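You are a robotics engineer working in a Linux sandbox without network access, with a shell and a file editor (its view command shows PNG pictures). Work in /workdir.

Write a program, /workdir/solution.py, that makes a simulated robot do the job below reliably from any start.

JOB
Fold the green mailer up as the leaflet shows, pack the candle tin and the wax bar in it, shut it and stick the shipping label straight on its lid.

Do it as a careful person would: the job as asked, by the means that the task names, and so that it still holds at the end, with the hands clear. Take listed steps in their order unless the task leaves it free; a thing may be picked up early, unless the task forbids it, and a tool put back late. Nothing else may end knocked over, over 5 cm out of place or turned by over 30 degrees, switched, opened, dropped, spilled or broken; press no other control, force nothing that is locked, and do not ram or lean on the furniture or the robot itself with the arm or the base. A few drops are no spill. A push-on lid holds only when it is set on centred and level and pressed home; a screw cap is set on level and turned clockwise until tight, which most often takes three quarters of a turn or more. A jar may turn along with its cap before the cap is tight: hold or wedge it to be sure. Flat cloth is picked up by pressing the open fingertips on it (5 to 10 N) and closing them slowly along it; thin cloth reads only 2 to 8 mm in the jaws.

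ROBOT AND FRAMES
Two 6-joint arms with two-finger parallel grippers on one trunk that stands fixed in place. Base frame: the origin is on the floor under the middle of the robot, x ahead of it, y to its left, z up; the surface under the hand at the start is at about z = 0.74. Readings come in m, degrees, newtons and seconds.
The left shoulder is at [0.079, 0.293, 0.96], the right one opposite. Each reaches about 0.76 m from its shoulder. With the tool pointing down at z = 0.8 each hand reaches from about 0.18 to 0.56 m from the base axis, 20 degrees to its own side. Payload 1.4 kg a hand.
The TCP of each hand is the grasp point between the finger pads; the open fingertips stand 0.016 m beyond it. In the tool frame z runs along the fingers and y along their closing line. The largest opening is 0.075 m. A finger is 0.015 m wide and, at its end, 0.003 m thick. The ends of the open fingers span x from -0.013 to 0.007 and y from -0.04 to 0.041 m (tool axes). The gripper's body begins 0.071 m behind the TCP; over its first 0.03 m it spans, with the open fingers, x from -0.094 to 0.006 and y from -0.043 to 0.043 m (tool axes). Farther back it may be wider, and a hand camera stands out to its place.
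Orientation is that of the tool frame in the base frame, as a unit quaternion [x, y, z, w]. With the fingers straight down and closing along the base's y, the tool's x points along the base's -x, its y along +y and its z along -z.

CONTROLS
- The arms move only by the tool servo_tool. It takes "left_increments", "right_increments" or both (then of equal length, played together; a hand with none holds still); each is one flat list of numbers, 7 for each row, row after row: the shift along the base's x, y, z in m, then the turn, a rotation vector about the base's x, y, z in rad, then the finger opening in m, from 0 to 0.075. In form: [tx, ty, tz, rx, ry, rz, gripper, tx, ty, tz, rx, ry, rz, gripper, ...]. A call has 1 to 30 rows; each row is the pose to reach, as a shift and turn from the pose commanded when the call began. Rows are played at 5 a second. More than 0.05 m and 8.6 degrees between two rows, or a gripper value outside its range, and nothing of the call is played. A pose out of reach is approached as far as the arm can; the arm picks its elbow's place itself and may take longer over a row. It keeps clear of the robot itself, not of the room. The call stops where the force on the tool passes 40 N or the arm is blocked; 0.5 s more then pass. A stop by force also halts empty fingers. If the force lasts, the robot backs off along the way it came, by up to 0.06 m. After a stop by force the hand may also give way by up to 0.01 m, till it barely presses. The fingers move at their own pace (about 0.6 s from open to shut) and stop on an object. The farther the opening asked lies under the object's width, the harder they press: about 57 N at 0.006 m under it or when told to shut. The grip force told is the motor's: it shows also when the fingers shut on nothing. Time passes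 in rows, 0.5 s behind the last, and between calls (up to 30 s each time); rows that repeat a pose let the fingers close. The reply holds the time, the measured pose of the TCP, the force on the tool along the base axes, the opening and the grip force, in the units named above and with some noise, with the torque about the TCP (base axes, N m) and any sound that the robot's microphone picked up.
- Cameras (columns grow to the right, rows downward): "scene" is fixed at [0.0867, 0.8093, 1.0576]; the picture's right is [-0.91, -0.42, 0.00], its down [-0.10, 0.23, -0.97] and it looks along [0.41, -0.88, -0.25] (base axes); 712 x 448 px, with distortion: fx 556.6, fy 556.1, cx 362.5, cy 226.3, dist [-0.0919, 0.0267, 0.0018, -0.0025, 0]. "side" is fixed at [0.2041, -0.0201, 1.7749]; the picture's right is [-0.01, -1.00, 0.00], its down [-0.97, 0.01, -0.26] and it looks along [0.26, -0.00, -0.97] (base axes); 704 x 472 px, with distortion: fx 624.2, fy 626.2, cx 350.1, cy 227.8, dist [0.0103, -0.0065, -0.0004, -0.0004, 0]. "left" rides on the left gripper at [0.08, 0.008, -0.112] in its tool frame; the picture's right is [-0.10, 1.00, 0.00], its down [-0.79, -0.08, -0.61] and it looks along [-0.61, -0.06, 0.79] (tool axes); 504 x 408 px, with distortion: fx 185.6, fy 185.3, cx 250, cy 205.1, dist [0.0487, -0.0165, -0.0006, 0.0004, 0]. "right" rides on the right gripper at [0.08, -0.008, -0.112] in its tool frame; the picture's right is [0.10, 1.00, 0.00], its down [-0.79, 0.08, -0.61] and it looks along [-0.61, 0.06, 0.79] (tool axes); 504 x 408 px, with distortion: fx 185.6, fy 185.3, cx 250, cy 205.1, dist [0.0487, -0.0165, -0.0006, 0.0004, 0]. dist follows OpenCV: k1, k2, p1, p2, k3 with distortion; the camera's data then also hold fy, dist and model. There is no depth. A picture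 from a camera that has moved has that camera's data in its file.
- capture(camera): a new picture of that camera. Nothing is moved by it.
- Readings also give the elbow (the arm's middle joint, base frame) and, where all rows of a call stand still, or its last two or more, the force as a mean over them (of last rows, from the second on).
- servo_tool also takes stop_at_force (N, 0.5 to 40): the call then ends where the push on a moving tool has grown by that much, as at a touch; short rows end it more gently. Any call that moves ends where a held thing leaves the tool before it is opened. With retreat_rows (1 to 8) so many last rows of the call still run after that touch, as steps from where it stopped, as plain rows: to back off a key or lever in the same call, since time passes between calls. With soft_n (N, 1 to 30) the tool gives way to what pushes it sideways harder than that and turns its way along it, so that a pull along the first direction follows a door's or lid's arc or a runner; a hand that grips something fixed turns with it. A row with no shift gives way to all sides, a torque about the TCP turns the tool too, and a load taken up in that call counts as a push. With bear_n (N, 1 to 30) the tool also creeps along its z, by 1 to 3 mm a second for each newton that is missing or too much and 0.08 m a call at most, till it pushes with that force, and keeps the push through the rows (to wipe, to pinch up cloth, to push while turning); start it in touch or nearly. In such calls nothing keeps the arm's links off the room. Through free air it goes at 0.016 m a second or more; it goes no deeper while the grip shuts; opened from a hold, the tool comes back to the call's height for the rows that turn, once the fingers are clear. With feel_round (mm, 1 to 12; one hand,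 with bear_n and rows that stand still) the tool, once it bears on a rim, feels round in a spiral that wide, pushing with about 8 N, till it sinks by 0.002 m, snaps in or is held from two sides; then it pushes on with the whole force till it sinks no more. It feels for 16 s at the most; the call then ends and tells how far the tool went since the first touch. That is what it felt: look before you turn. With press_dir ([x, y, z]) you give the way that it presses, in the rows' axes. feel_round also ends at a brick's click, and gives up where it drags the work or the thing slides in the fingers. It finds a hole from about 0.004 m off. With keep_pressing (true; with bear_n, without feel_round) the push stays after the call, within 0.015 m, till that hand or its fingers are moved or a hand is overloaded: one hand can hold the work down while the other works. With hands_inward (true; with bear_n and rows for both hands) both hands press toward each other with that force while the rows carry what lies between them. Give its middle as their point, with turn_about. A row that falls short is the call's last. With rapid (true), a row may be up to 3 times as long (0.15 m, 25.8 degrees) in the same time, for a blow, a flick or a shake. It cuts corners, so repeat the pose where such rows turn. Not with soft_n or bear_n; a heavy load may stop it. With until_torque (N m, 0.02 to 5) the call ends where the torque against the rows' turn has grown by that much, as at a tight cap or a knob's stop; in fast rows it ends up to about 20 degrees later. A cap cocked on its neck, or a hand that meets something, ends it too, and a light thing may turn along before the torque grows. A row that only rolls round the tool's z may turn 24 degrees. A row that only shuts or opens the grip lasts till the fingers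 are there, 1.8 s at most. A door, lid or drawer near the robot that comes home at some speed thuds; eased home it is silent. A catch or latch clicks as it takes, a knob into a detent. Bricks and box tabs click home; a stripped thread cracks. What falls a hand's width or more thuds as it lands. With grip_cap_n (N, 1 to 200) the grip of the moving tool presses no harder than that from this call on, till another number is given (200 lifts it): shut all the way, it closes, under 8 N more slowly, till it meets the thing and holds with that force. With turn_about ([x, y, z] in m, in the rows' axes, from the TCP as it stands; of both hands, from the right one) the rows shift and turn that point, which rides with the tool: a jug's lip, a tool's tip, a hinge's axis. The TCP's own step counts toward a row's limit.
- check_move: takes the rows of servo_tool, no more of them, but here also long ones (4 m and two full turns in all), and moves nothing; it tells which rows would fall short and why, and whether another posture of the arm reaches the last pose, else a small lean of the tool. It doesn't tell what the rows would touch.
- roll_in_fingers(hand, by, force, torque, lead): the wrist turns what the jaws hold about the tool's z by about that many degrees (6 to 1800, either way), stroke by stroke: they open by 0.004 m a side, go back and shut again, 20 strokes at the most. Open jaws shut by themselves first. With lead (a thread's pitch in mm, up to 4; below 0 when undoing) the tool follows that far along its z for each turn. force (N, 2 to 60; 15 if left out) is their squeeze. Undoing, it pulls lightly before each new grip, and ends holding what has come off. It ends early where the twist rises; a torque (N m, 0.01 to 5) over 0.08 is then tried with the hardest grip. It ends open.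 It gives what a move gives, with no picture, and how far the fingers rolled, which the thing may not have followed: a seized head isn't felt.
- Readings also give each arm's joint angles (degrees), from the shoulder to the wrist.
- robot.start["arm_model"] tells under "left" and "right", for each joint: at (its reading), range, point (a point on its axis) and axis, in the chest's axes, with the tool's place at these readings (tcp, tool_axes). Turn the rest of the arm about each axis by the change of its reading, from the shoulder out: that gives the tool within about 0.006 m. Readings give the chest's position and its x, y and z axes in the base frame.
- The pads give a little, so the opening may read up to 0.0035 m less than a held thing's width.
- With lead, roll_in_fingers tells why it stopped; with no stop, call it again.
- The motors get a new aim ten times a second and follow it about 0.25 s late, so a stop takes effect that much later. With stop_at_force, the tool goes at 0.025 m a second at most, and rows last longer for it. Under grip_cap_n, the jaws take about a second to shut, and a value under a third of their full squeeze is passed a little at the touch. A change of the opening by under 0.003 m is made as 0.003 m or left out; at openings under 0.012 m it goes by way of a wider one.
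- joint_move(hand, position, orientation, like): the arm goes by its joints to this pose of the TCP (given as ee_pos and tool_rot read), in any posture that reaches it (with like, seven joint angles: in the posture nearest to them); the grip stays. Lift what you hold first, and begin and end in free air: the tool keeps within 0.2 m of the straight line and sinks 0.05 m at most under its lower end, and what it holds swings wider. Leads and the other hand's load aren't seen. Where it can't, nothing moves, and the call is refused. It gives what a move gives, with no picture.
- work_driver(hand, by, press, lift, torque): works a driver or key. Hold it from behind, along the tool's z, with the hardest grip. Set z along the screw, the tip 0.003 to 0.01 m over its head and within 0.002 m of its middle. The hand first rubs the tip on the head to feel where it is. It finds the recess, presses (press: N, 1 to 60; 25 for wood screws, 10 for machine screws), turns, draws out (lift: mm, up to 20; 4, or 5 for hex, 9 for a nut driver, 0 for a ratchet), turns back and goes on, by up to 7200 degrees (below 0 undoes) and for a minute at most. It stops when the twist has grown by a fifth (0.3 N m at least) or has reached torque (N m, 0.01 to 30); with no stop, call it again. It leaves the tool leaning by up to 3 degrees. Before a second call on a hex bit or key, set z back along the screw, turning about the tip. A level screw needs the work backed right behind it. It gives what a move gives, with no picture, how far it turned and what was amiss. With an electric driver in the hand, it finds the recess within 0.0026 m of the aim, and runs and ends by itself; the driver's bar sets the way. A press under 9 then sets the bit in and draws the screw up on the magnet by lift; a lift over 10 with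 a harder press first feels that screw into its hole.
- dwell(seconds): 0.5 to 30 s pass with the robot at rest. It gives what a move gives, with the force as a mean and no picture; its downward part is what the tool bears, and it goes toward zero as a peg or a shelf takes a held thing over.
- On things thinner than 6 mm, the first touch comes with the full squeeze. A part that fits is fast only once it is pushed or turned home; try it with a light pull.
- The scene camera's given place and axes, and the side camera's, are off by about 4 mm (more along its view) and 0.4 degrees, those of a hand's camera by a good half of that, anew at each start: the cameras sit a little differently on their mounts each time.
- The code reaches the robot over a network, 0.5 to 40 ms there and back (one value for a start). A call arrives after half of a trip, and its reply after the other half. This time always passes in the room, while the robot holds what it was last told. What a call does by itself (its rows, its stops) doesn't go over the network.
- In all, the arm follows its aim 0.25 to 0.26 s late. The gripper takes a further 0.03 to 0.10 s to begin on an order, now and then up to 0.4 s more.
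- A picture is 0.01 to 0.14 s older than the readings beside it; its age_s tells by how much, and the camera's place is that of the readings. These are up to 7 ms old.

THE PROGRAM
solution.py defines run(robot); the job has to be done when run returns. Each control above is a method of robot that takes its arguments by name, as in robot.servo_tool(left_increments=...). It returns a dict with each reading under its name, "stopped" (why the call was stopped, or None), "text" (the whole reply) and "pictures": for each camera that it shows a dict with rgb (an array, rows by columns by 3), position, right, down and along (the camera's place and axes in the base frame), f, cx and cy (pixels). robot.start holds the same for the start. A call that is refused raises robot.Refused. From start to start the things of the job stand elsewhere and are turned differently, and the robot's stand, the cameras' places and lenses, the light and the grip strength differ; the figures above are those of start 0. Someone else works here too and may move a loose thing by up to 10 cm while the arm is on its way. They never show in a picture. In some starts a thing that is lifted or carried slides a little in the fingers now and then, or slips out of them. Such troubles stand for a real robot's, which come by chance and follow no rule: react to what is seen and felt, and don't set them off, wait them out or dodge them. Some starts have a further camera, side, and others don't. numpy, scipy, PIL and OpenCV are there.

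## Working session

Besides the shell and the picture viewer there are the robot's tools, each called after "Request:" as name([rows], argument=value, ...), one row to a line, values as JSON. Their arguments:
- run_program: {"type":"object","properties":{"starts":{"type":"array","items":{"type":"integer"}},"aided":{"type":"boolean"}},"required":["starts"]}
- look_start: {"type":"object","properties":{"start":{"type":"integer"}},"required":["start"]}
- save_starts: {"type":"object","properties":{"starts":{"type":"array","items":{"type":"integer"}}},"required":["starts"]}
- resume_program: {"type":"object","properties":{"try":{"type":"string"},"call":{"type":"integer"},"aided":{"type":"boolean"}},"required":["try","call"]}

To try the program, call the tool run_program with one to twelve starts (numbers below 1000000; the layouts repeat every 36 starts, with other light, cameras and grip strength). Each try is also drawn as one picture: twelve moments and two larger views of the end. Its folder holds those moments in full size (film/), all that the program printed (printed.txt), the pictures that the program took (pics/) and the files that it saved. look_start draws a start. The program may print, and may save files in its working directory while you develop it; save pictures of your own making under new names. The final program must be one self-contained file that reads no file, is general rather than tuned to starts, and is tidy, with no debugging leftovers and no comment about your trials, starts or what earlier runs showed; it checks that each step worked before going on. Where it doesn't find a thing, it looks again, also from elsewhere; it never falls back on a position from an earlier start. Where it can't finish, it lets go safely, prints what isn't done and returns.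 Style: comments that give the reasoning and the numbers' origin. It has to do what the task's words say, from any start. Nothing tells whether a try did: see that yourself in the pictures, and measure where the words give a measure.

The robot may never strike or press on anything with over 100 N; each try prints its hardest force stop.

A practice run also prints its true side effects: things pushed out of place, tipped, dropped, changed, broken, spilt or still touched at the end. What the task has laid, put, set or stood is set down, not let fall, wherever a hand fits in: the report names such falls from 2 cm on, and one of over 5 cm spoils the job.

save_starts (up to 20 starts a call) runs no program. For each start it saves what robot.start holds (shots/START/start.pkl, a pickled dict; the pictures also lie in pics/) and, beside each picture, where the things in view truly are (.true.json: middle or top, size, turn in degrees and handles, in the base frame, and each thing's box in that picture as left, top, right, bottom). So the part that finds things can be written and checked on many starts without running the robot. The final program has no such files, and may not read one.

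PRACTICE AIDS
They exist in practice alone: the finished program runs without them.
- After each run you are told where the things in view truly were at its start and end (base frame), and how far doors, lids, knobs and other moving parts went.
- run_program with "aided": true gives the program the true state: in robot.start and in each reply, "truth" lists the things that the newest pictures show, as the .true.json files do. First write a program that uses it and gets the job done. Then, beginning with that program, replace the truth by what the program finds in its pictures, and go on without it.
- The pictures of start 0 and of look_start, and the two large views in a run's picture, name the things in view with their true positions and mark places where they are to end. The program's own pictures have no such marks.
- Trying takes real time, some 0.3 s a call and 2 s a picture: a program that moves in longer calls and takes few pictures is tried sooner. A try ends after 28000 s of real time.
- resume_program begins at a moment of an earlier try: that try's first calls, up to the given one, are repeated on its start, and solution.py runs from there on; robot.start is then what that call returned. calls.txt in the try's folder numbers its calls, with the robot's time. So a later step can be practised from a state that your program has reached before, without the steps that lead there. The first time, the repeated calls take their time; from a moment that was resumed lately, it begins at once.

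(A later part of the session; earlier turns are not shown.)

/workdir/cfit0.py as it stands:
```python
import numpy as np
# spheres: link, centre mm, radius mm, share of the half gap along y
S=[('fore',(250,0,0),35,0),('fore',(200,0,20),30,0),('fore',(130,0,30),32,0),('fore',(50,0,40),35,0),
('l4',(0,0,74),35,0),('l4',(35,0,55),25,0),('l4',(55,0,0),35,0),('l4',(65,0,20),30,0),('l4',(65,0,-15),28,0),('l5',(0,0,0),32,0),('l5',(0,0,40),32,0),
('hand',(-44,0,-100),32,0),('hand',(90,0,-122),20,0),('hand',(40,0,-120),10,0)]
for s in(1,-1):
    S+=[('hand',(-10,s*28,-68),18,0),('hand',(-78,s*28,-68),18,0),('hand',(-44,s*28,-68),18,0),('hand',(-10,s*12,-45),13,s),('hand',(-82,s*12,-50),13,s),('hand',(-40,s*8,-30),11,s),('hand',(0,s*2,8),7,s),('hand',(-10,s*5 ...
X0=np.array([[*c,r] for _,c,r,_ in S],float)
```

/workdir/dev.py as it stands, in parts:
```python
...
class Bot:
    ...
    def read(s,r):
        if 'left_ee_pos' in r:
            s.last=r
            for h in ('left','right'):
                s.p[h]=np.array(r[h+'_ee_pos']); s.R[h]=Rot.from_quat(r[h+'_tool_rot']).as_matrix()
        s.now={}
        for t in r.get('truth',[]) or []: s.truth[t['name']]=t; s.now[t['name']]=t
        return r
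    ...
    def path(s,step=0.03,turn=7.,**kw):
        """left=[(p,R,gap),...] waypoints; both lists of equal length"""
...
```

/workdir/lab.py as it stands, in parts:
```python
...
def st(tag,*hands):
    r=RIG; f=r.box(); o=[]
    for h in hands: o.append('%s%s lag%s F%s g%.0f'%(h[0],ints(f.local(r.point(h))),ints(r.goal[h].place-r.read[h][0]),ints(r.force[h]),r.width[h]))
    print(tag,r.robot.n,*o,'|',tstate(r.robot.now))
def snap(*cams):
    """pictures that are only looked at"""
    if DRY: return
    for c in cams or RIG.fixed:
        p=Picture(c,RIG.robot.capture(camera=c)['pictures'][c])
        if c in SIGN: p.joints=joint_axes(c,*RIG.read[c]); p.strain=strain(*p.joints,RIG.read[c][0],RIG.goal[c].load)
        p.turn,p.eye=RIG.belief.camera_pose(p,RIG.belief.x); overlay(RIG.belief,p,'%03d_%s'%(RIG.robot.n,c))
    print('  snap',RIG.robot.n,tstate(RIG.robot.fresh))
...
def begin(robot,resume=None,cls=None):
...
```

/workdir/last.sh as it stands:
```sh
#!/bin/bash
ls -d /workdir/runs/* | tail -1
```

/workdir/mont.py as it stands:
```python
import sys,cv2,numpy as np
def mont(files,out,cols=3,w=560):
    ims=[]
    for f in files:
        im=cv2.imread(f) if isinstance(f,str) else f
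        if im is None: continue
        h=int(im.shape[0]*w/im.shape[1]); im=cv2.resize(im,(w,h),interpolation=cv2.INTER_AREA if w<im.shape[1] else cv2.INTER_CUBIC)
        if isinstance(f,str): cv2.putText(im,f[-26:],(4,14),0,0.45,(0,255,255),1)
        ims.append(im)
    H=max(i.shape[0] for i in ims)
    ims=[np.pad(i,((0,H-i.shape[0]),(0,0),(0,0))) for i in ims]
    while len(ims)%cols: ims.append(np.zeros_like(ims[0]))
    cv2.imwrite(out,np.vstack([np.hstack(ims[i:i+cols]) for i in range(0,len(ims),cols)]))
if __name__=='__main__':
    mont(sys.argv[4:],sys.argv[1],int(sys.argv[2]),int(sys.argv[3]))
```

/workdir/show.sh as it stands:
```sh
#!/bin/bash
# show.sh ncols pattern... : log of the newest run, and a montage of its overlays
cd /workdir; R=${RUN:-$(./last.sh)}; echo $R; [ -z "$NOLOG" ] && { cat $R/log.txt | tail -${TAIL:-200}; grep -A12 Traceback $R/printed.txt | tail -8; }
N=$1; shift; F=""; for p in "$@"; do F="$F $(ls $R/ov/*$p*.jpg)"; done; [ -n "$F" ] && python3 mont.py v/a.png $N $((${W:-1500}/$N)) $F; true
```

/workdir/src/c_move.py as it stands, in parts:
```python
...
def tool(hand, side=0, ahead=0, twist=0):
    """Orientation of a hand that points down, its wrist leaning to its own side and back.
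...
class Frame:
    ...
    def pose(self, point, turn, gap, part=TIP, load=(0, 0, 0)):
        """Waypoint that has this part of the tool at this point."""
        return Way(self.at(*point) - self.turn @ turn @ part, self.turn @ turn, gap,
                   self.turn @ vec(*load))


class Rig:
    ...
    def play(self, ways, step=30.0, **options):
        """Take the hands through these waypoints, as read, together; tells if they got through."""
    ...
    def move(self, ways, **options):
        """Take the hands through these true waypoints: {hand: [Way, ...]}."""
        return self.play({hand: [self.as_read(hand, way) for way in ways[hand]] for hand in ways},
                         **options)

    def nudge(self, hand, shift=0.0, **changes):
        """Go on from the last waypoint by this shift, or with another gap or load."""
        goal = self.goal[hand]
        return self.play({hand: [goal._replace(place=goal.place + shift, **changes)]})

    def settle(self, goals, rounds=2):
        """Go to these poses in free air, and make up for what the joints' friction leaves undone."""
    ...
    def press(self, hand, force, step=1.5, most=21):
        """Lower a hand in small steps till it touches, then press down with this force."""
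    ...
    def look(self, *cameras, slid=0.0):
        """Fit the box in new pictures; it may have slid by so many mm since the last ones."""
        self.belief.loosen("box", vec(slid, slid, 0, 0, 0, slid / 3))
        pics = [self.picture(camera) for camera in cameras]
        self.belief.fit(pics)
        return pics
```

Request:
resume_program(try="038_start26", call=29, aided=true)

```text
start 26: the program crashed; ended at 46 s after 32 calls; force stops 0; side effects: sp mailer is still touched; picture: runs/039_start26/film.png
truly, at the start (base frame, m): green mailer middle [0.326, 0.017, 0.741], turned -88.0 degrees; candle tin middle [0.334, 0.46, 0.75], turned 85.0 degrees; green mailer inside top [0.33, 0.017, 0.743], turned -88.0 degrees; wax bar middle [0.411, 0.292, 0.749], turned -117.0 degrees; shipping label middle [0.444, -0.267, 0.815], turned -67.0 degrees; green mailer left inner wall middle [0.319, 0.211, 0.741], turned to -0.0 degrees (shut 90.0, open 0.0); green mailer right front ear middle [0.254, -0.096, 0.741], turned to -0.0 degrees (shut 90.0, open 0.0); green mailer left wall top middle [0.32, 0.177, 0.741], turned to -0.0 degrees (shut 90.0, open 0.0); green mailer right outer wall middle [0.331, -0.108, 0.741], turned to -0.0 degrees (shut 90.0, open 0.0); green mailer front wall middle [0.249, 0.014, 0.741], turned to 0.0 degrees (shut 90.0, open 0.0); green mailer right wall top middle [0.332, -0.143, 0.741], turned to -0.0 degrees (shut 90.0, open 0.0); green mailer left outer wall middle [0.322, 0.142, 0.741], turned to -0.0 degrees (shut 90.0, open 0.0); green mailer right inner wall middle [0.334, -0.177, 0.741], turned to -0.0 degrees (shut 90.0, open 0.0); green mailer right back ear middle [0.407, -0.09, 0.741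], turned to 0.0 degrees (shut 90.0, open 0.0); green mailer left front ear middle [0.246, 0.124, 0.741], turned to -0.0 degrees (shut 90.0, open 0.0); green mailer left back ear middle [0.399, 0.13, 0.741], turned to 0.0 degrees (shut 90.0, open 0.0)
truly, at the end (base frame, m): green mailer middle [0.352, 0.013, 0.741], turned -89.0 degrees; candle tin middle [0.334, 0.46, 0.75], turned 85.0 degrees; green mailer inside top [0.356, 0.013, 0.743], turned -89.0 degrees; wax bar middle [0.411, 0.292, 0.749], turned -117.0 degrees; shipping label middle [0.444, -0.267, 0.815], turned -67.0 degrees; green mailer front wall middle [0.274, 0.012, 0.742], turned to 0.0 degrees (shut 90.0, open 0.0); green mailer back wall middle [0.43, 0.014, 0.742], turned to 0.0 degrees (shut 90.0, open 0.0); green mailer left outer wall middle [0.351, 0.138, 0.742], turned to 0.0 degrees (shut 90.0, open 0.0); green mailer right front ear middle [0.277, -0.098, 0.742], turned to 0.0 degrees (shut 90.0, open 0.0); green mailer left back ear middle [0.427, 0.124, 0.742], turned to 0.0 degrees (shut 90.0, open 0.0); green mailer left front ear middle [0.275, 0.122, 0.742], turned to 0.0 degrees (shut 90.0, open 0.0); green mailer left wall top middle [0.351, 0.173, 0.742], turned to 0.1 degrees (shut 90.0, open 0.0); green mailer right outer wall middle [0.353, -0.112, 0.742], turned to 0.0 degrees (shut 90.0, open 0.0); green mailer left inner wall middle [0.35, 0.207, 0.742], turned to -0.0 degrees (shut 90.0, open 0.0); green mailer lid middle [0.507, 0.014, 0.742], turned to -0.0 degrees (shut 90.0, open 0.0); green mailer right wall top middle [0.354, -0.147, 0.742], turned to 0.2 degrees (shut 90.0, open 0.0)
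truly, parts that move: green mailer left inner wall turns from 90 (shut) to 0 (open) degrees: -0 at the start, -0 to -0 on the way, -0 at the end; green mailer right front ear turns from 90 (shut) to 0 (open) degrees: -0 at the start, -0 to -0 on the way, 0 at the end; green mailer left wall top turns from 90 (shut) to 0 (open) degrees: -0 at the start, -0 to 0.1 on the way, 0.1 at the end; green mailer right outer wall turns from 90 (shut) to 0 (open) degrees: -0 at the start, -0 to -0 on the way, 0 at the end; green mailer front wall turns from 90 (shut) to 0 (open) degrees: 0 at the start, 0 to 7 on the way, 0 at the end; green mailer right wall top turns from 90 (shut) to 0 (open) degrees: -0 at the start, -0 to 0.2 on the way, 0.2 at the end; green mailer left outer wall turns from 90 (shut) to 0 (open) degrees: -0 at the start, -0 to -0 on the way, 0 at the end; green mailer right inner wall turns from 90 (shut) to 0 (open) degrees: -0 at the start, -0 to -0 on the way, -0 at the end
Traceback (most recent call last):
  File "solution.py", line 5, in run
    r=begin(robot,(38,29)); r.raise_front(); r.raise_back()
                            ~~~~~~~~~~~~~^^
  File "/workdir/src/d_job.py", line 89, in raise_front
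    raise Trouble("the front wall stayed down")
lab.Trouble: the front wall stayed down
```

```bash
cd /workdir && ./show.sh 3 scene
```

```text
/workdir/runs/039_start26
  see 32 raise_front:59 leri 339  box(346 18 0 0 0 1)/(355 14 0 0 1)
  see 41 raise_front:62 ri 149  box(346 18 0 0 0 1)/(355 14 -0 0 1)
pull 52 r(-79 -26 9) lag(1 0 0) F(-1 -3 11) g70 l(9 30 1) lag(8 -2 9) F(14 4 30) g4 |  (354 14 -0 0 1)
pull 53 r(-79 -26 9) lag(1 0 0) F(-0 -2 11) g70 l(7 29 1) lag(5 -2 9) F(16 6 31) g4 |  (353 13 -0 0 0)
pull 54 r(-79 -26 9) lag(1 0 0) F(-1 -2 11) g70 l(7 29 1) lag(1 -2 8) F(15 7 31) g4 |  (353 13 -0 0 0)
pre 55 r(-81 -29 7) lag(-4 2 -1) F(-10 -2 4) g70 l(7 29 1) lag(1 -2 8) F(16 6 32) g4 |  (353 13 -0 0 1)
e9 56 r(-80 -30 15) lag(-5 1 0) F(-8 -0 -5) g70 l(7 29 1) lag(1 -2 8) F(15 6 31) g4 | F=7 (353 13 -0 0 1)
edge 57 r(-48 -28 46) lag(-20 2 -0) F(0 0 -3) g70 l(7 29 1) lag(2 -2 8) F(14 5 31) g4 |  (352 13 -0 0 1)
  see 61 raise_front:85 risc 433  box(342 17 0 0 0 1)/(352 13 -0 0 1)
MARK 61
  File "solution.py", line 5, in run
    r=begin(robot,(38,29)); r.raise_front(); r.raise_back()
                            ~~~~~~~~~~~~~^^
  File "/workdir/src/d_job.py", line 89, in raise_front
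    raise Trouble("the front wall stayed down")
lab.Trouble: the front wall stayed down
```

```bash
cd /workdir && cat > solution.py <<'EOF'
import sys; sys.path.insert(0,'/workdir')
import lab
from lab import *
def run(robot):
    r=begin(robot,(38,29)); B=r.belief; hold=tool(L,32,0,30)
    for side,fwd,push in ((20,10,11),(20,10,19),(8,10,15),(20,6,15)):
        turn=tool(R,side,fwd,90); rear=vec(6,-35*np.sign(turn[0,1]),16); f=r.box(); V=-35 if side>15 else -70
        r.move({L:[f.pose((8,35,30),hold,3)],R:[f.pose((-116,V,20),turn,70,rear)]}); r.look(L,R,slid=3)
        r.settle({L:r.box().pose((8,35,8),hold,3)},1); r.press(L,22); r.look(R,slid=2); f=r.box()
        r.settle({R:f.pose((-113,V,4),turn,70,rear)}); r.press(R,5,1); start=r.goal[R]
        for _ in range(3): r.nudge(L,-5*f.u,load=-20*Z-11*f.u)
        def edge(a,push,down=0):
            along=cos(a)*f.u-sin(a)*Z
            return start._replace(place=start.place+63*(f.u-along),load=push*along-down*Z)
        o=[]; p0=r.read[R][0]
        def say():
            q=(r.read[R][0]-p0)@f.turn; F=r.robot.now.get('F',{}).get('now',-9); o.append('%.1f/%.1f(%.0f %.0f)%.1f'%(q[0],q[2],r.force[R][0],r.force[R][2],F)); return F
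        r.play({R:[edge(0,push,6)]},step=8); say(); best=0
        for a in (0,2,4,6,8,10,12,14,17,20,24,28,32,36):
            r.play({R:[edge(a,push)]}); F=say(); best=max(best,F)
            if F<best-1.5 or (a>6 and F<1): break
        print('==',side,fwd,push,*o); st('end',R,L)
        if best>20: snap('scene',R); return
        r.nudge(R,-8*f.u,load=0*Z); r.nudge(R,15*Z); r.nudge(L,15*f.u,load=-20*Z+11*f.u); r.nudge(L,load=0*Z); r.nudge(L,20*Z)
        r.move({R:[f.pose((-104,V,14),turn,70,rear)]}); r.press(R,3); r.nudge(R,15*Z,load=0*Z)
EOF
python3 dry.py 26
```

```text
calls 160
```

Request:
resume_program(try="038_start26", call=29, aided=true)

```text
start 26: the program ran to its end; ended at 180 s after 199 calls; force stops 13, the hardest at 57 N; side effects: none; picture: runs/040_start26/film.png
truly, at the start (base frame, m): green mailer middle [0.326, 0.017, 0.741], turned -88.0 degrees; candle tin middle [0.334, 0.46, 0.75], turned 85.0 degrees; green mailer inside top [0.33, 0.017, 0.743], turned -88.0 degrees; wax bar middle [0.411, 0.292, 0.749], turned -117.0 degrees; shipping label middle [0.444, -0.267, 0.815], turned -67.0 degrees; green mailer left inner wall middle [0.319, 0.211, 0.741], turned to -0.0 degrees (shut 90.0, open 0.0); green mailer right front ear middle [0.254, -0.096, 0.741], turned to -0.0 degrees (shut 90.0, open 0.0); green mailer left wall top middle [0.32, 0.177, 0.741], turned to -0.0 degrees (shut 90.0, open 0.0); green mailer right outer wall middle [0.331, -0.108, 0.741], turned to -0.0 degrees (shut 90.0, open 0.0); green mailer front wall middle [0.249, 0.014, 0.741], turned to 0.0 degrees (shut 90.0, open 0.0); green mailer right wall top middle [0.332, -0.143, 0.741], turned to -0.0 degrees (shut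 90.0, open 0.0); green mailer left outer wall middle [0.322, 0.142, 0.741], turned to -0.0 degrees (shut 90.0, open 0.0); green mailer right inner wall middle [0.334, -0.177, 0.741], turned to -0.0 degrees (shut 90.0, open 0.0); green mailer right back ear middle [0.407, -0.09, 0.741], turned to 0.0 degrees (shut 90.0, open 0.0); green mailer left front ear middle [0.246, 0.124, 0.741], turned to -0.0 degrees (shut 90.0, open 0.0); green mailer left back ear middle [0.399, 0.13, 0.741], turned to 0.0 degrees (shut 90.0, open 0.0)
truly, at the end (base frame, m): green mailer middle [0.36, -0.038, 0.742], turned -87.0 degrees; candle tin middle [0.334, 0.46, 0.75], turned 85.0 degrees; green mailer inside top [0.364, -0.038, 0.743], turned -87.0 degrees; wax bar middle [0.411, 0.292, 0.749], turned -117.0 degrees; shipping label middle [0.444, -0.267, 0.815], turned -67.0 degrees; green mailer front wall middle [0.283, -0.043, 0.742], turned to -0.0 degrees (shut 90.0, open 0.0); green mailer left outer wall middle [0.353, 0.086, 0.742], turned to 0.0 degrees (shut 90.0, open 0.0); green mailer left back ear middle [0.43, 0.076, 0.742], turned to 0.1 degrees (shut 90.0, open 0.0); green mailer right front ear middle [0.291, -0.153, 0.742], turned to 0.0 degrees (shut 90.0, open 0.0); green mailer back wall middle [0.438, -0.034, 0.742], turned to 0.0 degrees (shut 90.0, open 0.0); green mailer left front ear middle [0.278, 0.067, 0.742], turned to 0.0 degrees (shut 90.0, open 0.0); green mailer left wall top middle [0.351, 0.121, 0.742], turned to 0.1 degrees (shut 90.0, open 0.0); green mailer right outer wall middle [0.368, -0.163, 0.742], turned to -0.0 degrees (shut 90.0, open 0.0); green mailer left inner wall middle [0.349, 0.155, 0.742], turned to -0.0 degrees (shut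 90.0, open 0.0); green mailer left lid wing middle [0.508, 0.075, 0.742], turned to 0.0 degrees (shut 90.0, open 0.0); green mailer right wall top middle [0.37, -0.198, 0.742], turned to 0.1 degrees (shut 90.0, open 0.0)
truly, parts that move: green mailer left inner wall turns from 90 (shut) to 0 (open) degrees: -0 at the start, -0 to -0 on the way, -0 at the end; green mailer right front ear turns from 90 (shut) to 0 (open) degrees: -0 at the start, -0 to -0 on the way, 0 at the end; green mailer left wall top turns from 90 (shut) to 0 (open) degrees: -0 at the start, -0 to 0.1 on the way, 0.1 at the end; green mailer right outer wall turns from 90 (shut) to 0 (open) degrees: -0 at the start, -0 to 0.1 on the way, -0 at the end; green mailer front wall turns from 90 (shut) to 0 (open) degrees: 0 at the start, -0.1 to 11.7 on the way, -0 at the end; green mailer right wall top turns from 90 (shut) to 0 (open) degrees: -0 at the start, -0 to 0.2 on the way, 0.1 at the end; green mailer left outer wall turns from 90 (shut) to 0 (open) degrees: -0 at the start, -0 to 0.1 on the way, 0 at the end; green mailer right inner wall turns from 90 (shut) to 0 (open) degrees: -0 at the start, -0 to 0.1 on the way, 0.1 at the end
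```

```bash
cd /workdir && ./show.sh 3 | grep -v see
```

```text
/workdir/runs/040_start26
  STOP 62 run:20 stopped in row 1 (left hand): the force on the tool passed its limit at 40 N (the readings are from after the 
== 20 10 11 5.0/1.1(-9 5)0.0 5.9/1.9(-10 1)0.0 5.9/2.6(-7 -4)0.3 6.0/5.1(-8 -4)2.4 5.8/7.0(-7 -4)4.3 6.2/8.8(-7 -4)5.8 6.2/10.8(-5 -4)7.7 14.3/15.9(-1 1)0.1
end 62 r(-65 -26 23) lag(0 0 0) F(-1 -0 1) g70 l(6 32 3) lag(0 0 0) F(4 7 18) g4 |  (352 11 -0 0 1)
  STOP 88 run:9 stopped in row 2 (left hand): the force on the tool passed its limit at 41 N (the readings are from after the 
  STOP 98 run:11 stopped in row 3 (left hand): the force on the tool passed its limit at 43 N (the readings are from after the 
  STOP 99 run:11 stopped in row 3 (left hand): the force on the tool passed its limit at 52 N (the readings are from after the 
  STOP 100 run:11 stopped in row 3 (left hand): the force on the tool passed its limit at 57 N (the readings are from after the 
== 20 10 19 16.8/4.2(-12 1)0.2 55.1/26.0(1 -1)0.0 56.7/28.5(2 -3)0.0 58.0/31.4(1 -2)0.0 58.4/32.6(0 -3)0.0 57.7/34.6(1 -3)0.0
end 106 r(-28 -17 37) lag(-56 -14 -26) F(1 1 -3) g70 l(2 21 3) lag(-5 4 -1) F(3 4 12) g4 |  (362 -6 -0 0 3)
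  STOP 134 run:9 stopped in row 3 (left hand): the force on the tool passed its limit at 43 N (the readings are from after the 
  STOP 146 run:11 stopped in row 3 (left hand): the force on the tool passed its limit at 40 N (the readings are from after the 
  STOP 147 run:11 stopped in row 3 (left hand): the force on the tool passed its limit at 52 N (the readings are from after the 
  STOP 148 run:11 stopped in row 3 (left hand): the force on the tool passed its limit at 48 N (the readings are from after the 
== 8 10 15 5.8/2.2(-13 0)0.5 7.0/4.3(-11 -4)1.6 7.0/5.5(-11 -4)2.9 7.0/7.2(-10 -5)4.5 7.4/8.7(-10 -4)5.8 7.3/10.5(-10 -4)7.2 7.7/12.0(-11 -5)9.0 7.7/13.9(-9 -4)10.4 29.1/24.0(2 -2)0.0
end 157 r(-57 -60 26) lag(-26 -8 -9) F(2 0 -2) g70 l(-1 27 3) lag(-0 2 -1) F(3 4 10) g4 |  (360 -21 -0 0 4)
  STOP 185 run:9 stopped in row 3 (left hand): the force on the tool passed its limit at 44 N (the readings are from after the 
  STOP 198 run:11 stopped in row 3 (left hand): the force on the tool passed its limit at 43 N (the readings are from after the 
  STOP 199 run:11 stopped in row 3 (left hand): the force on the tool passed its limit at 51 N (the readings are from after the 
  STOP 200 run:11 stopped in row 3 (left hand): the force on the tool passed its limit at 48 N (the readings are from after the 
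== 20 6 15 6.4/2.4(-13 1)1.6 7.5/3.2(-12 -3)1.8 7.7/3.5(-10 -4)1.8 7.8/6.0(-11 -5)3.9 8.2/8.6(-10 -5)6.3 8.5/11.1(-10 -4)8.4 8.5/12.2(-9 -5)9.6 8.7/13.7(-9 -4)10.9 9.0/15.7(-12 -4)11.7 48.4/34.2(1 -3)0.0
end 210 r(-36 -19 35) lag(-44 -13 -16) F(1 1 -3) g70 l(-0 27 3) lag(-1 3 -0) F(2 6 13) g4 |  (361 -38 -0 0 3)
```

```bash
cd /workdir
cat > solution.py <<'EOF'
import sys; sys.path.insert(0,'/workdir')
import lab
from lab import *
def lift(r,hand,spot,hold,edgept,n,turn,gap,rad,push,angles,names):
    O=OTHER[hand]; f=r.box(); n=vec(*n,0); part=vec(6 if abs(turn[2,0])>0.1 else 0,-gap/2*np.sign(turn[:,1]@n),16); e=vec(*edgept,0)
    r.move({O:[f.pose((*spot,30),hold,3)],hand:[f.pose(e-6*n+20*Z,turn,gap,part)]}); r.look(L,R,slid=3)
    r.settle({O:r.box().pose((*spot,8),hold,3)},1); r.press(O,15); r.look(hand,slid=2); f=r.box(); N=f.turn@n
    r.settle({hand:f.pose(e-4*n+4*Z,turn,gap,part)}); r.press(hand,5,1); start=r.goal[hand]
    for _ in range(3): r.nudge(O,-5*N,load=-14*Z-7*N); st('pull',O)
    def edge(a,push,down=0):
        along=cos(a)*N-sin(a)*Z
        return start._replace(place=start.place+rad*(N-along),load=push*along-down*Z)
    o=[]; p0=r.read[hand][0]
    def say():
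        q=r.read[hand][0]-p0; A=[r.robot.now.get(k,{}).get('now',-9) for k in names]; o.append('%.0f/%.0f(%.0f %.0f)'%(q@N,q[2],r.force[hand]@N,r.force[hand][2])+','.join('%.0f'%a for a in A)); return sum(a for a in A if a!=-9)
    r.play({hand:[edge(0,push,6)]},step=8); say(); best=0
    for a in angles:
        r.play({hand:[edge(a,push)]},step=3); F=say(); best=max(best,F)
        if F<best-4: break
    print('==',spot,*o)
    r.play({hand:[edge(a*0.6,push*0.7),edge(a*0.4,0)]},step=8); r.nudge(hand,-15*N); snap('scene'); r.nudge(hand,25*Z); r.nudge(O,12*N,load=-14*Z); r.nudge(O,load=0*Z); r.nudge(O,25*Z); snap('scene')
def run(robot):
    r=begin(robot,(38,29)); B=r.belief
    lift(r,R,(85,20),tool(L,25,0,30),(-109.5,-30),(1,0),tool(R,15,9,90),70,156,12,(0,1,3,5,8,11,14,17,20,24,28,32),['F','B'])
    r.move({R:[r.box().pose((-60,-140,80),tool(R,10,0,0),30)]})
    lift(r,R,(-20,0),tool(L,25,0,30),(-72,-132),(0,1),tool(R,10,0,0),30,42,14,(0,3,6,10,15,20,25,30,35,40,45,50),['Rfe','F'])
    lift(r,R,(0,-30),tool(L,25,0,30),(-22,-224),(0,1),tool(R,10,0,0),30,131,9,(0,1,3,6,10,15,20,25,30,35),['Rin','Rtop','Rout'])
EOF
python3 dry.py 26
```

```text
DRY lift:16 {'arm': (0, 5, '')}
DRY lift:18 {'arm': (-3, 2, '')}
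calls 116
```

```bash
cd /workdir && ls && cat solution.py && wc -l src/*.py lab.py dry.py
```

```text
__pycache__
cfit.py
cfit0.py
dev.py
dry.py
exp_a.py
exp_b.py
geo.py
ident.py
kin.py
kin0.py
lab.py
last.sh
lay.py
mont.py
pics
pnp0.py
runs
shots
show.sh
solution.py
spheres.pkl
src
start0
summ.py
t_see.py
t_stiff.py
v
import sys; sys.path.insert(0,'/workdir')
import lab
from lab import *
def lift(r,hand,spot,hold,edgept,n,turn,gap,rad,push,angles,names):
    O=OTHER[hand]; f=r.box(); n=vec(*n,0); part=vec(6 if abs(turn[2,0])>0.1 else 0,-gap/2*np.sign(turn[:,1]@n),16); e=vec(*edgept,0)
    r.move({O:[f.pose((*spot,30),hold,3)],hand:[f.pose(e-6*n+20*Z,turn,gap,part)]}); r.look(L,R,slid=3)
    r.settle({O:r.box().pose((*spot,8),hold,3)},1); r.press(O,15); r.look(hand,slid=2); f=r.box(); N=f.turn@n
    r.settle({hand:f.pose(e-4*n+4*Z,turn,gap,part)}); r.press(hand,5,1); start=r.goal[hand]
    for _ in range(3): r.nudge(O,-5*N,load=-14*Z-7*N); st('pull',O)
    def edge(a,push,down=0):
        along=cos(a)*N-sin(a)*Z
        return start._replace(place=start.place+rad*(N-along),load=push*along-down*Z)
    o=[]; p0=r.read[hand][0]
    def say():
        q=r.read[hand][0]-p0; A=[r.robot.now.get(k,{}).get('now',-9) for k in names]; o.append('%.0f/%.0f(%.0f %.0f)'%(q@N,q[2],r.force[hand]@N,r.force[hand][2])+','.join('%.0f'%a for a in A)); return sum(a for a in A if a!=-9)
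    r.play({hand:[edge(0,push,6)]},step=8); say(); best=0
    for a in angles:
        r.play({hand:[edge(a,push)]},step=3); F=say(); best=max(best,F)
        if F<best-4: break
    print('==',spot,*o)
    r.play({hand:[edge(a*0.6,push*0.7),edge(a*0.4,0)]},step=8); r.nudge(hand,-15*N); snap('scene'); r.nudge(hand,25*Z); r.nudge(O,12*N,load=-14*Z); r.nudge(O,load=0*Z); r.nudge(O,25*Z); snap('scene')
def run(robot):
    r=begin(robot,(38,29)); B=r.belief
    lift(r,R,(85,20),tool(L,25,0,30),(-109.5,-30),(1,0),tool(R,15,9,90),70,156,12,(0,1,3,5,8,11,14,17,20,24,28,32),['F','B'])
    r.move({R:[r.box().pose((-60,-140,80),tool(R,10,0,0),30)]})
    lift(r,R,(-20,0),tool(L,25,0,30),(-72,-132),(0,1),tool(R,10,0,0),30,42,14,(0,3,6,10,15,20,25,30,35,40,45,50),['Rfe','F'])
    lift(r,R,(0,-30),tool(L,25,0,30),(-22,-224),(0,1),tool(R,10,0,0),30,131,9,(0,1,3,6,10,15,20,25,30,35),['Rin','Rtop','Rout'])
  180 src/a_model.py
  262 src/b_see.py
  150 src/c_move.py
  140 src/d_job.py
   81 lab.py
   46 dry.py
  859 total
```

```bash
cd /workdir && cat src/a_model.py src/c_move.py
```

```text
"""Fold the green mailer, pack it, shut it and label it.

Lengths are in mm and angles in degrees, except at the robot's interface.  The box frame has
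its origin under the middle of the floor panel, u towards the lid, v to the left, z up.
"""
from collections import namedtuple

import cv2
import numpy as np
from scipy.ndimage import map_coordinates
from scipy.spatial.transform import Rotation

L, R = "left", "right"
SIGN = {L: 1, R: -1}
OTHER = {L: R, R: L}
X, Y, Z = np.eye(3)
TABLE = 740.0


class Trouble(Exception):
    """A step did not work and could not be put right."""


def vec(*a):
    return np.array(a, float)


def unit(a):
    return a / np.linalg.norm(a, axis=-1, keepdims=True)


def sin(a):
    return np.sin(np.radians(a))


def cos(a):
    return np.cos(np.radians(a))


def rot(v):
    """Matrix of a rotation vector in degrees."""
    return cv2.Rodrigues(np.radians(v))[0]


def rotvec(m):
    return np.degrees(Rotation.from_matrix(m).as_rotvec())


# ------------------------------------------------------------------------------ the blank

def blank_panels():
    """(name, parent, point on the crease, direction away from it, outline) of each panel.

    The outlines were measured in rectified hand-camera pictures of the flat blank.
    """
    def whole(half):
        return half + [(u, -v) for u, v in half[::-1]]

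    panels = [
        ("floor", None, (0, 0), (1, 0), whole([(46.5, 93), (-46.5, 93)])),
        ("front", "floor", (-46.5, 0), (-1, 0),
         whole([(-46.5, 90), (-109.5, 90), (-109.5, 11), (-101, 7), (-98.5, 0.1)])),
        ("back", "floor", (46.5, 0), (1, 0), whole([(109.5, 90), (46.5, 90)])),
        ("lid", "back", (109.5, 0), (1, 0), whole([(199, 82.5), (109.5, 82.5)])),
        ("tuck", "lid", (199, 0), (1, 0),
         whole([(255, 57), (253.5, 64.7), (249, 71), (242.7, 75.5), (235, 77), (199, 77)])),
    ]
    ear = [(106, 90), (106, 108), (91, 132), (52, 132), (50, 128), (50, 90)]
    wing = [(191, 82.5), (173, 136), (148, 136), (136, 127), (125, 115), (116, 100), (111, 82.5)]
    for side, s in SIGN.items():
        for name, parent, v0, outline in (
                ("front ear", "front", 90, [(-u, v) for u, v in ear[::-1]]),
                ("back ear", "back", 90, ear),
                ("wing", "lid", 82.5, wing),
                ("outer", "floor", 93, [(48, 93), (48, 156), (-48, 156), (-48, 93)]),
                ("top", side + " outer", 156, [(44, 156), (44, 163), (-44, 163), (-44, 156)]),
                ("inner", side + " top", 163, [(44, 163), (41.5, 224), (-41.5, 224), (-44, 163)])):
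            panels.append((f"{side} {name}", parent, (0, s * v0), (0, s),
                           [(u, s * v) for u, v in outline[::s]]))
    return panels


PANELS = blank_panels()
PANEL = {p[0]: k for k, p in enumerate(PANELS)}
HALF_CARD = 1.5
CHART_ZERO = 260


def blank_chart():
    """The flat blank as a picture of panel numbers, a pixel a mm, -1 where there is no card."""
    chart = np.full((2 * CHART_ZERO, 2 * CHART_ZERO), -1, np.int16)
    for k, panel in enumerate(PANELS):
        corners = np.round((np.array(panel[4])[:, ::-1] + CHART_ZERO) * 16).astype(np.int32)
        cv2.fillPoly(chart, [corners], k, shift=4)
    return chart


def blank_rim(spacing=4.0):
    """Points along the panels' borders: panel number, place and outward direction."""
    rim = []
    for k, panel in enumerate(PANELS):
        corners = np.c_[panel[4], np.zeros(len(panel[4]))]
        for a, b in zip(corners, np.roll(corners, -1, 0)):
            n = int(np.linalg.norm(b - a) / spacing)
            rim += [(k, a + (b - a) * (i + 1) / (n + 1), np.cross(unit(b - a), Z))
                    for i in range(n if n > 1 else 0)]
    return [np.array(column) for column in zip(*rim)]


CHART = blank_chart()
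RIM_PANEL, RIM, RIM_OUT = blank_rim()


def panel_poses(box, creases):
    """Rotation and shift that take each panel from the flat blank into the base frame."""
    turn = rot(box[5] * Z) @ rot(vec(box[3], box[4], 0))
    turns, shifts = [turn], [box[:3] + HALF_CARD * turn[:, 2]]
    for (_, parent, point, (du, dv), _), angle in zip(PANELS[1:], creases):
        k, point = PANEL[parent], vec(*point, 0)
        turns.append(turns[k] @ rot(angle * vec(dv, -du, 0)))
        shifts.append(shifts[k] + (turns[k] - turns[-1]) @ point)
    return np.array(turns), np.array(shifts)


def meets_card(eye, rays, poses):
    """Which of these lines of sight meet the card."""
    hit = np.zeros(len(rays), bool)
    for k, (turn, shift) in enumerate(zip(*poses)):
        start, way = (eye - shift) @ turn, rays @ turn
        for face in (-HALF_CARD, HALF_CARD):
            far = (face - start[2]) / (way[:, 2] + 1e-12)
            uv = start[:2] + far[:, None] * way[:, :2] + CHART_ZERO + 0.5
            uv = np.clip(uv, 0, 2 * CHART_ZERO - 1).astype(int)
            hit |= (far > 0) & (CHART[uv[:, 0], uv[:, 1]] == k)
    return hit


# ------------------------------------------------------------------------------ the arms

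TIP = vec(0, 0, 16)


def joint_axes(hand, place, turn):
    """Axes of the six joints and a point on each, with the tool at this pose.

    The link lengths are those of the robot's arm model; the elbow is always up.
    """
    shoulder = vec(60, 300 * SIGN[hand], 960)
    wrist = place + turn @ vec(-44, 0, -166.6)
    out = unit((wrist - shoulder) * vec(1, 1, 0))
    across = np.cross(Z, out)
    down = unit(turn[:, 2] - (turn[:, 2] @ across) * across)
    upper, lower = shoulder + 20 * out, wrist - 74 * down
    span = np.linalg.norm(lower - upper)
    bend = np.arccos(np.clip((264 ** 2 + span ** 2 - 252.2 ** 2) / (2 * 264 * span), -1, 1))
    elbow = upper + 264 * rot(-np.degrees(bend) * across) @ unit(lower - upper)
    axes = [Z, across, across, across, np.cross(down, across), turn[:, 2]]
    return np.array(axes), np.array([shoulder, upper, elbow, lower, wrist, wrist])


def bent(axes, points, errors):
    """Rotation and shift of the hand when the joints are off by these errors."""
    turn, shift = np.eye(3), np.zeros(3)
    for axis, point, error in list(zip(axes, points, errors))[::-1]:
        step = rot(axis * error)
        turn, shift = step @ turn, step @ (shift - point) + point
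    return turn, shift


def strain(axes, points, tip, force):
    """By how much the soft joints lag their command when the fingertips push with this force."""
    stiffness = vec(4, 3.5, 2.5, 0.35, 0.3, 0.16)  # N m a degree, from the readings under load
    return np.cross(axes, tip - points) @ force / 1000 / stiffness


def overshot(hand, place, turn, force):
    """The command that makes the fingertips push with this force at this pose."""
    axes, points = joint_axes(hand, place, turn)
    extra, shift = bent(axes, points, strain(axes, points, place + turn @ TIP, force))
    return extra @ place + shift, extra @ turn


# ------------------------------------------------------------------------------ moving

# TCP, orientation, opening, and the force in N that the fingertips push with there.
Way = namedtuple("Way", "place turn gap load")


def tool(hand, side=0, ahead=0, twist=0):
    """Orientation of a hand that points down, its wrist leaning to its own side and back.

    With twist 0 the jaws close along v and the fingers' broad backs face the lid; with twist 90
    they close along u and the backs face the other hand.
    """
    s = SIGN[hand]
    return rot(-ahead * Y) @ rot(-s * side * X) @ rot(-s * twist * Z) @ np.diag([-1.0, 1, -1])


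class Frame:
    """A level frame on the table: where the box is, or where it is to be."""

    def __init__(self, x, y, yaw=0.0, lift=0.0):
        self.origin, self.yaw, self.turn = vec(x, y, TABLE + lift), yaw, rot(yaw * Z)
        self.u, self.v = self.turn[:, 0], self.turn[:, 1]

    def at(self, u, v, z=0):
        return self.origin + self.turn @ vec(u, v, z)

    def local(self, point):
        return (point - self.origin) @ self.turn

    def shifted(self, u=0, v=0, z=0):
        x, y, height = self.at(u, v, z)
        return Frame(x, y, self.yaw, height - TABLE)

    def pose(self, point, turn, gap, part=TIP, load=(0, 0, 0)):
        """Waypoint that has this part of the tool at this point."""
        return Way(self.at(*point) - self.turn @ turn @ part, self.turn @ turn, gap,
                   self.turn @ vec(*load))


class Rig:
    """The robot's controls, in true poses."""

    def __init__(self, robot):
        self.robot, self.belief = robot, Belief()
        self.read, self.force, self.width = {}, {}, {}
        self.note(robot.start)
        self.aim = {hand: (*self.read[hand], self.width[hand]) for hand in SIGN}
        self.goal = {hand: Way(*self.aim[hand], np.zeros(3)) for hand in SIGN}
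        self.fixed = [name for name in robot.start["pictures"] if name not in SIGN]

    def note(self, reply):
        self.reply = reply
        for hand in SIGN:
            self.read[hand] = (1000 * vec(*reply[hand + "_ee_pos"]),
                               Rotation.from_quat(reply[hand + "_tool_rot"]).as_matrix())
            self.force[hand] = vec(*reply[hand + "_force"])
            self.width[hand] = 1000 * reply[hand + "_finger_gap"]

    def point(self, hand, part=TIP):
        """Where this part of the tool truly is."""
        place, turn = self.belief.true_pose(hand, *self.read[hand], self.goal[hand].load)
        return place + turn @ part

    def box(self):
        return Frame(self.belief["x"], self.belief["y"], self.belief["yaw"])

    def play(self, ways, step=30.0, **options):
        """Take the hands through these waypoints, as read, together; tells if they got through."""
        rows = {hand: [self.aim[hand]] for hand in ways}
        for goals in zip(*ways.values()):
            self.goal.update(zip(ways, goals))
            legs = {}
            for hand, goal in zip(ways, goals):
                place, turn = overshot(hand, goal.place, goal.turn, goal.load)
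                last = rows[hand][-1]
                legs[hand] = place - last[0], rotvec(turn @ last[1].T), goal.gap - last[2]
            count = 1 + int(max(max(np.linalg.norm(shift) / step, np.linalg.norm(turn) / 7)
                                for shift, turn, _ in legs.values()))
            for hand, (shift, turn, opening) in legs.items():
                place, first, gap = rows[hand][-1]
                rows[hand] += [(place + f * shift, rot(f * turn) @ first, gap + f * opening)
                               for f in np.arange(1, count + 1) / count]
        for start in range(1, len(rows[next(iter(ways))]), 30):
            for hand in ways:
                place, turn, _ = self.aim[hand]
                options[hand + "_increments"] = [
                    float(x) for row in rows[hand][start:start + 30]
                    for x in (*(row[0] - place) / 1000, *np.radians(rotvec(row[1] @ turn.T)),
                              np.clip(row[2] / 1000, 0, 0.075))]
                self.aim[hand] = rows[hand][start:start + 30][-1]
            self.note(self.robot.servo_tool(**options))
            if self.reply["stopped"]:  # a stop also ends the other hand's push
                for hand in SIGN:
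                    self.aim[hand] = (*self.read[hand], self.aim[hand][2])
                    self.goal[hand] = Way(*self.aim[hand], np.zeros(3))
                return False
        return True

    def as_read(self, hand, way):
        return Way(*self.belief.read_pose(hand, way.place, way.turn, way.load), way.gap, way.load)

    def move(self, ways, **options):
        """Take the hands through these true waypoints: {hand: [Way, ...]}."""
        return self.play({hand: [self.as_read(hand, way) for way in ways[hand]] for hand in ways},
                         **options)

    def nudge(self, hand, shift=0.0, **changes):
        """Go on from the last waypoint by this shift, or with another gap or load."""
        goal = self.goal[hand]
        return self.play({hand: [goal._replace(place=goal.place + shift, **changes)]})

    def settle(self, goals, rounds=2):
        """Go to these poses in free air, and make up for what the joints' friction leaves undone."""
        goals = {hand: self.as_read(hand, way) for hand, way in goals.items()}
        self.play({hand: [way] for hand, way in goals.items()})
        for _ in range(rounds):
            ways = {}
            for hand, way in goals.items():
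                shift, twist = way.place - self.read[hand][0], rotvec(way.turn @ self.read[hand][1].T)
                if np.linalg.norm(shift) > 1.2 or np.linalg.norm(twist) > 1:
                    ways[hand] = [way._replace(place=self.goal[hand].place + 0.8 * shift.clip(-12, 12),
                                               turn=rot(0.8 * twist.clip(-4, 4)) @ self.goal[hand].turn)]
            if ways:
                self.play(ways)

    def press(self, hand, force, step=1.5, most=21):
        """Lower a hand in small steps till it touches, then press down with this force."""
        for _ in range(int(most / step)):
            self.nudge(hand, -step * Z)
            if self.force[hand][2] > 6.5:  # going down through free air reads 2 to 4 N
                place, turn = self.read[hand]
                return self.play({hand: [Way(place, turn, self.goal[hand].gap, -force * Z)]})
        return False

    def picture(self, camera):
        pic = Picture(camera, self.robot.capture(camera=camera)["pictures"][camera])
        if camera in SIGN:
            self.belief.take_in(pic, *self.read[camera], self.goal[camera].load)
        else:
            self.belief.take_in(pic)
        return pic

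    def look(self, *cameras, slid=0.0):
        """Fit the box in new pictures; it may have slid by so many mm since the last ones."""
        self.belief.loosen("box", vec(slid, slid, 0, 0, 0, slid / 3))
        pics = [self.picture(camera) for camera in cameras]
        self.belief.fit(pics)
        return pics
```

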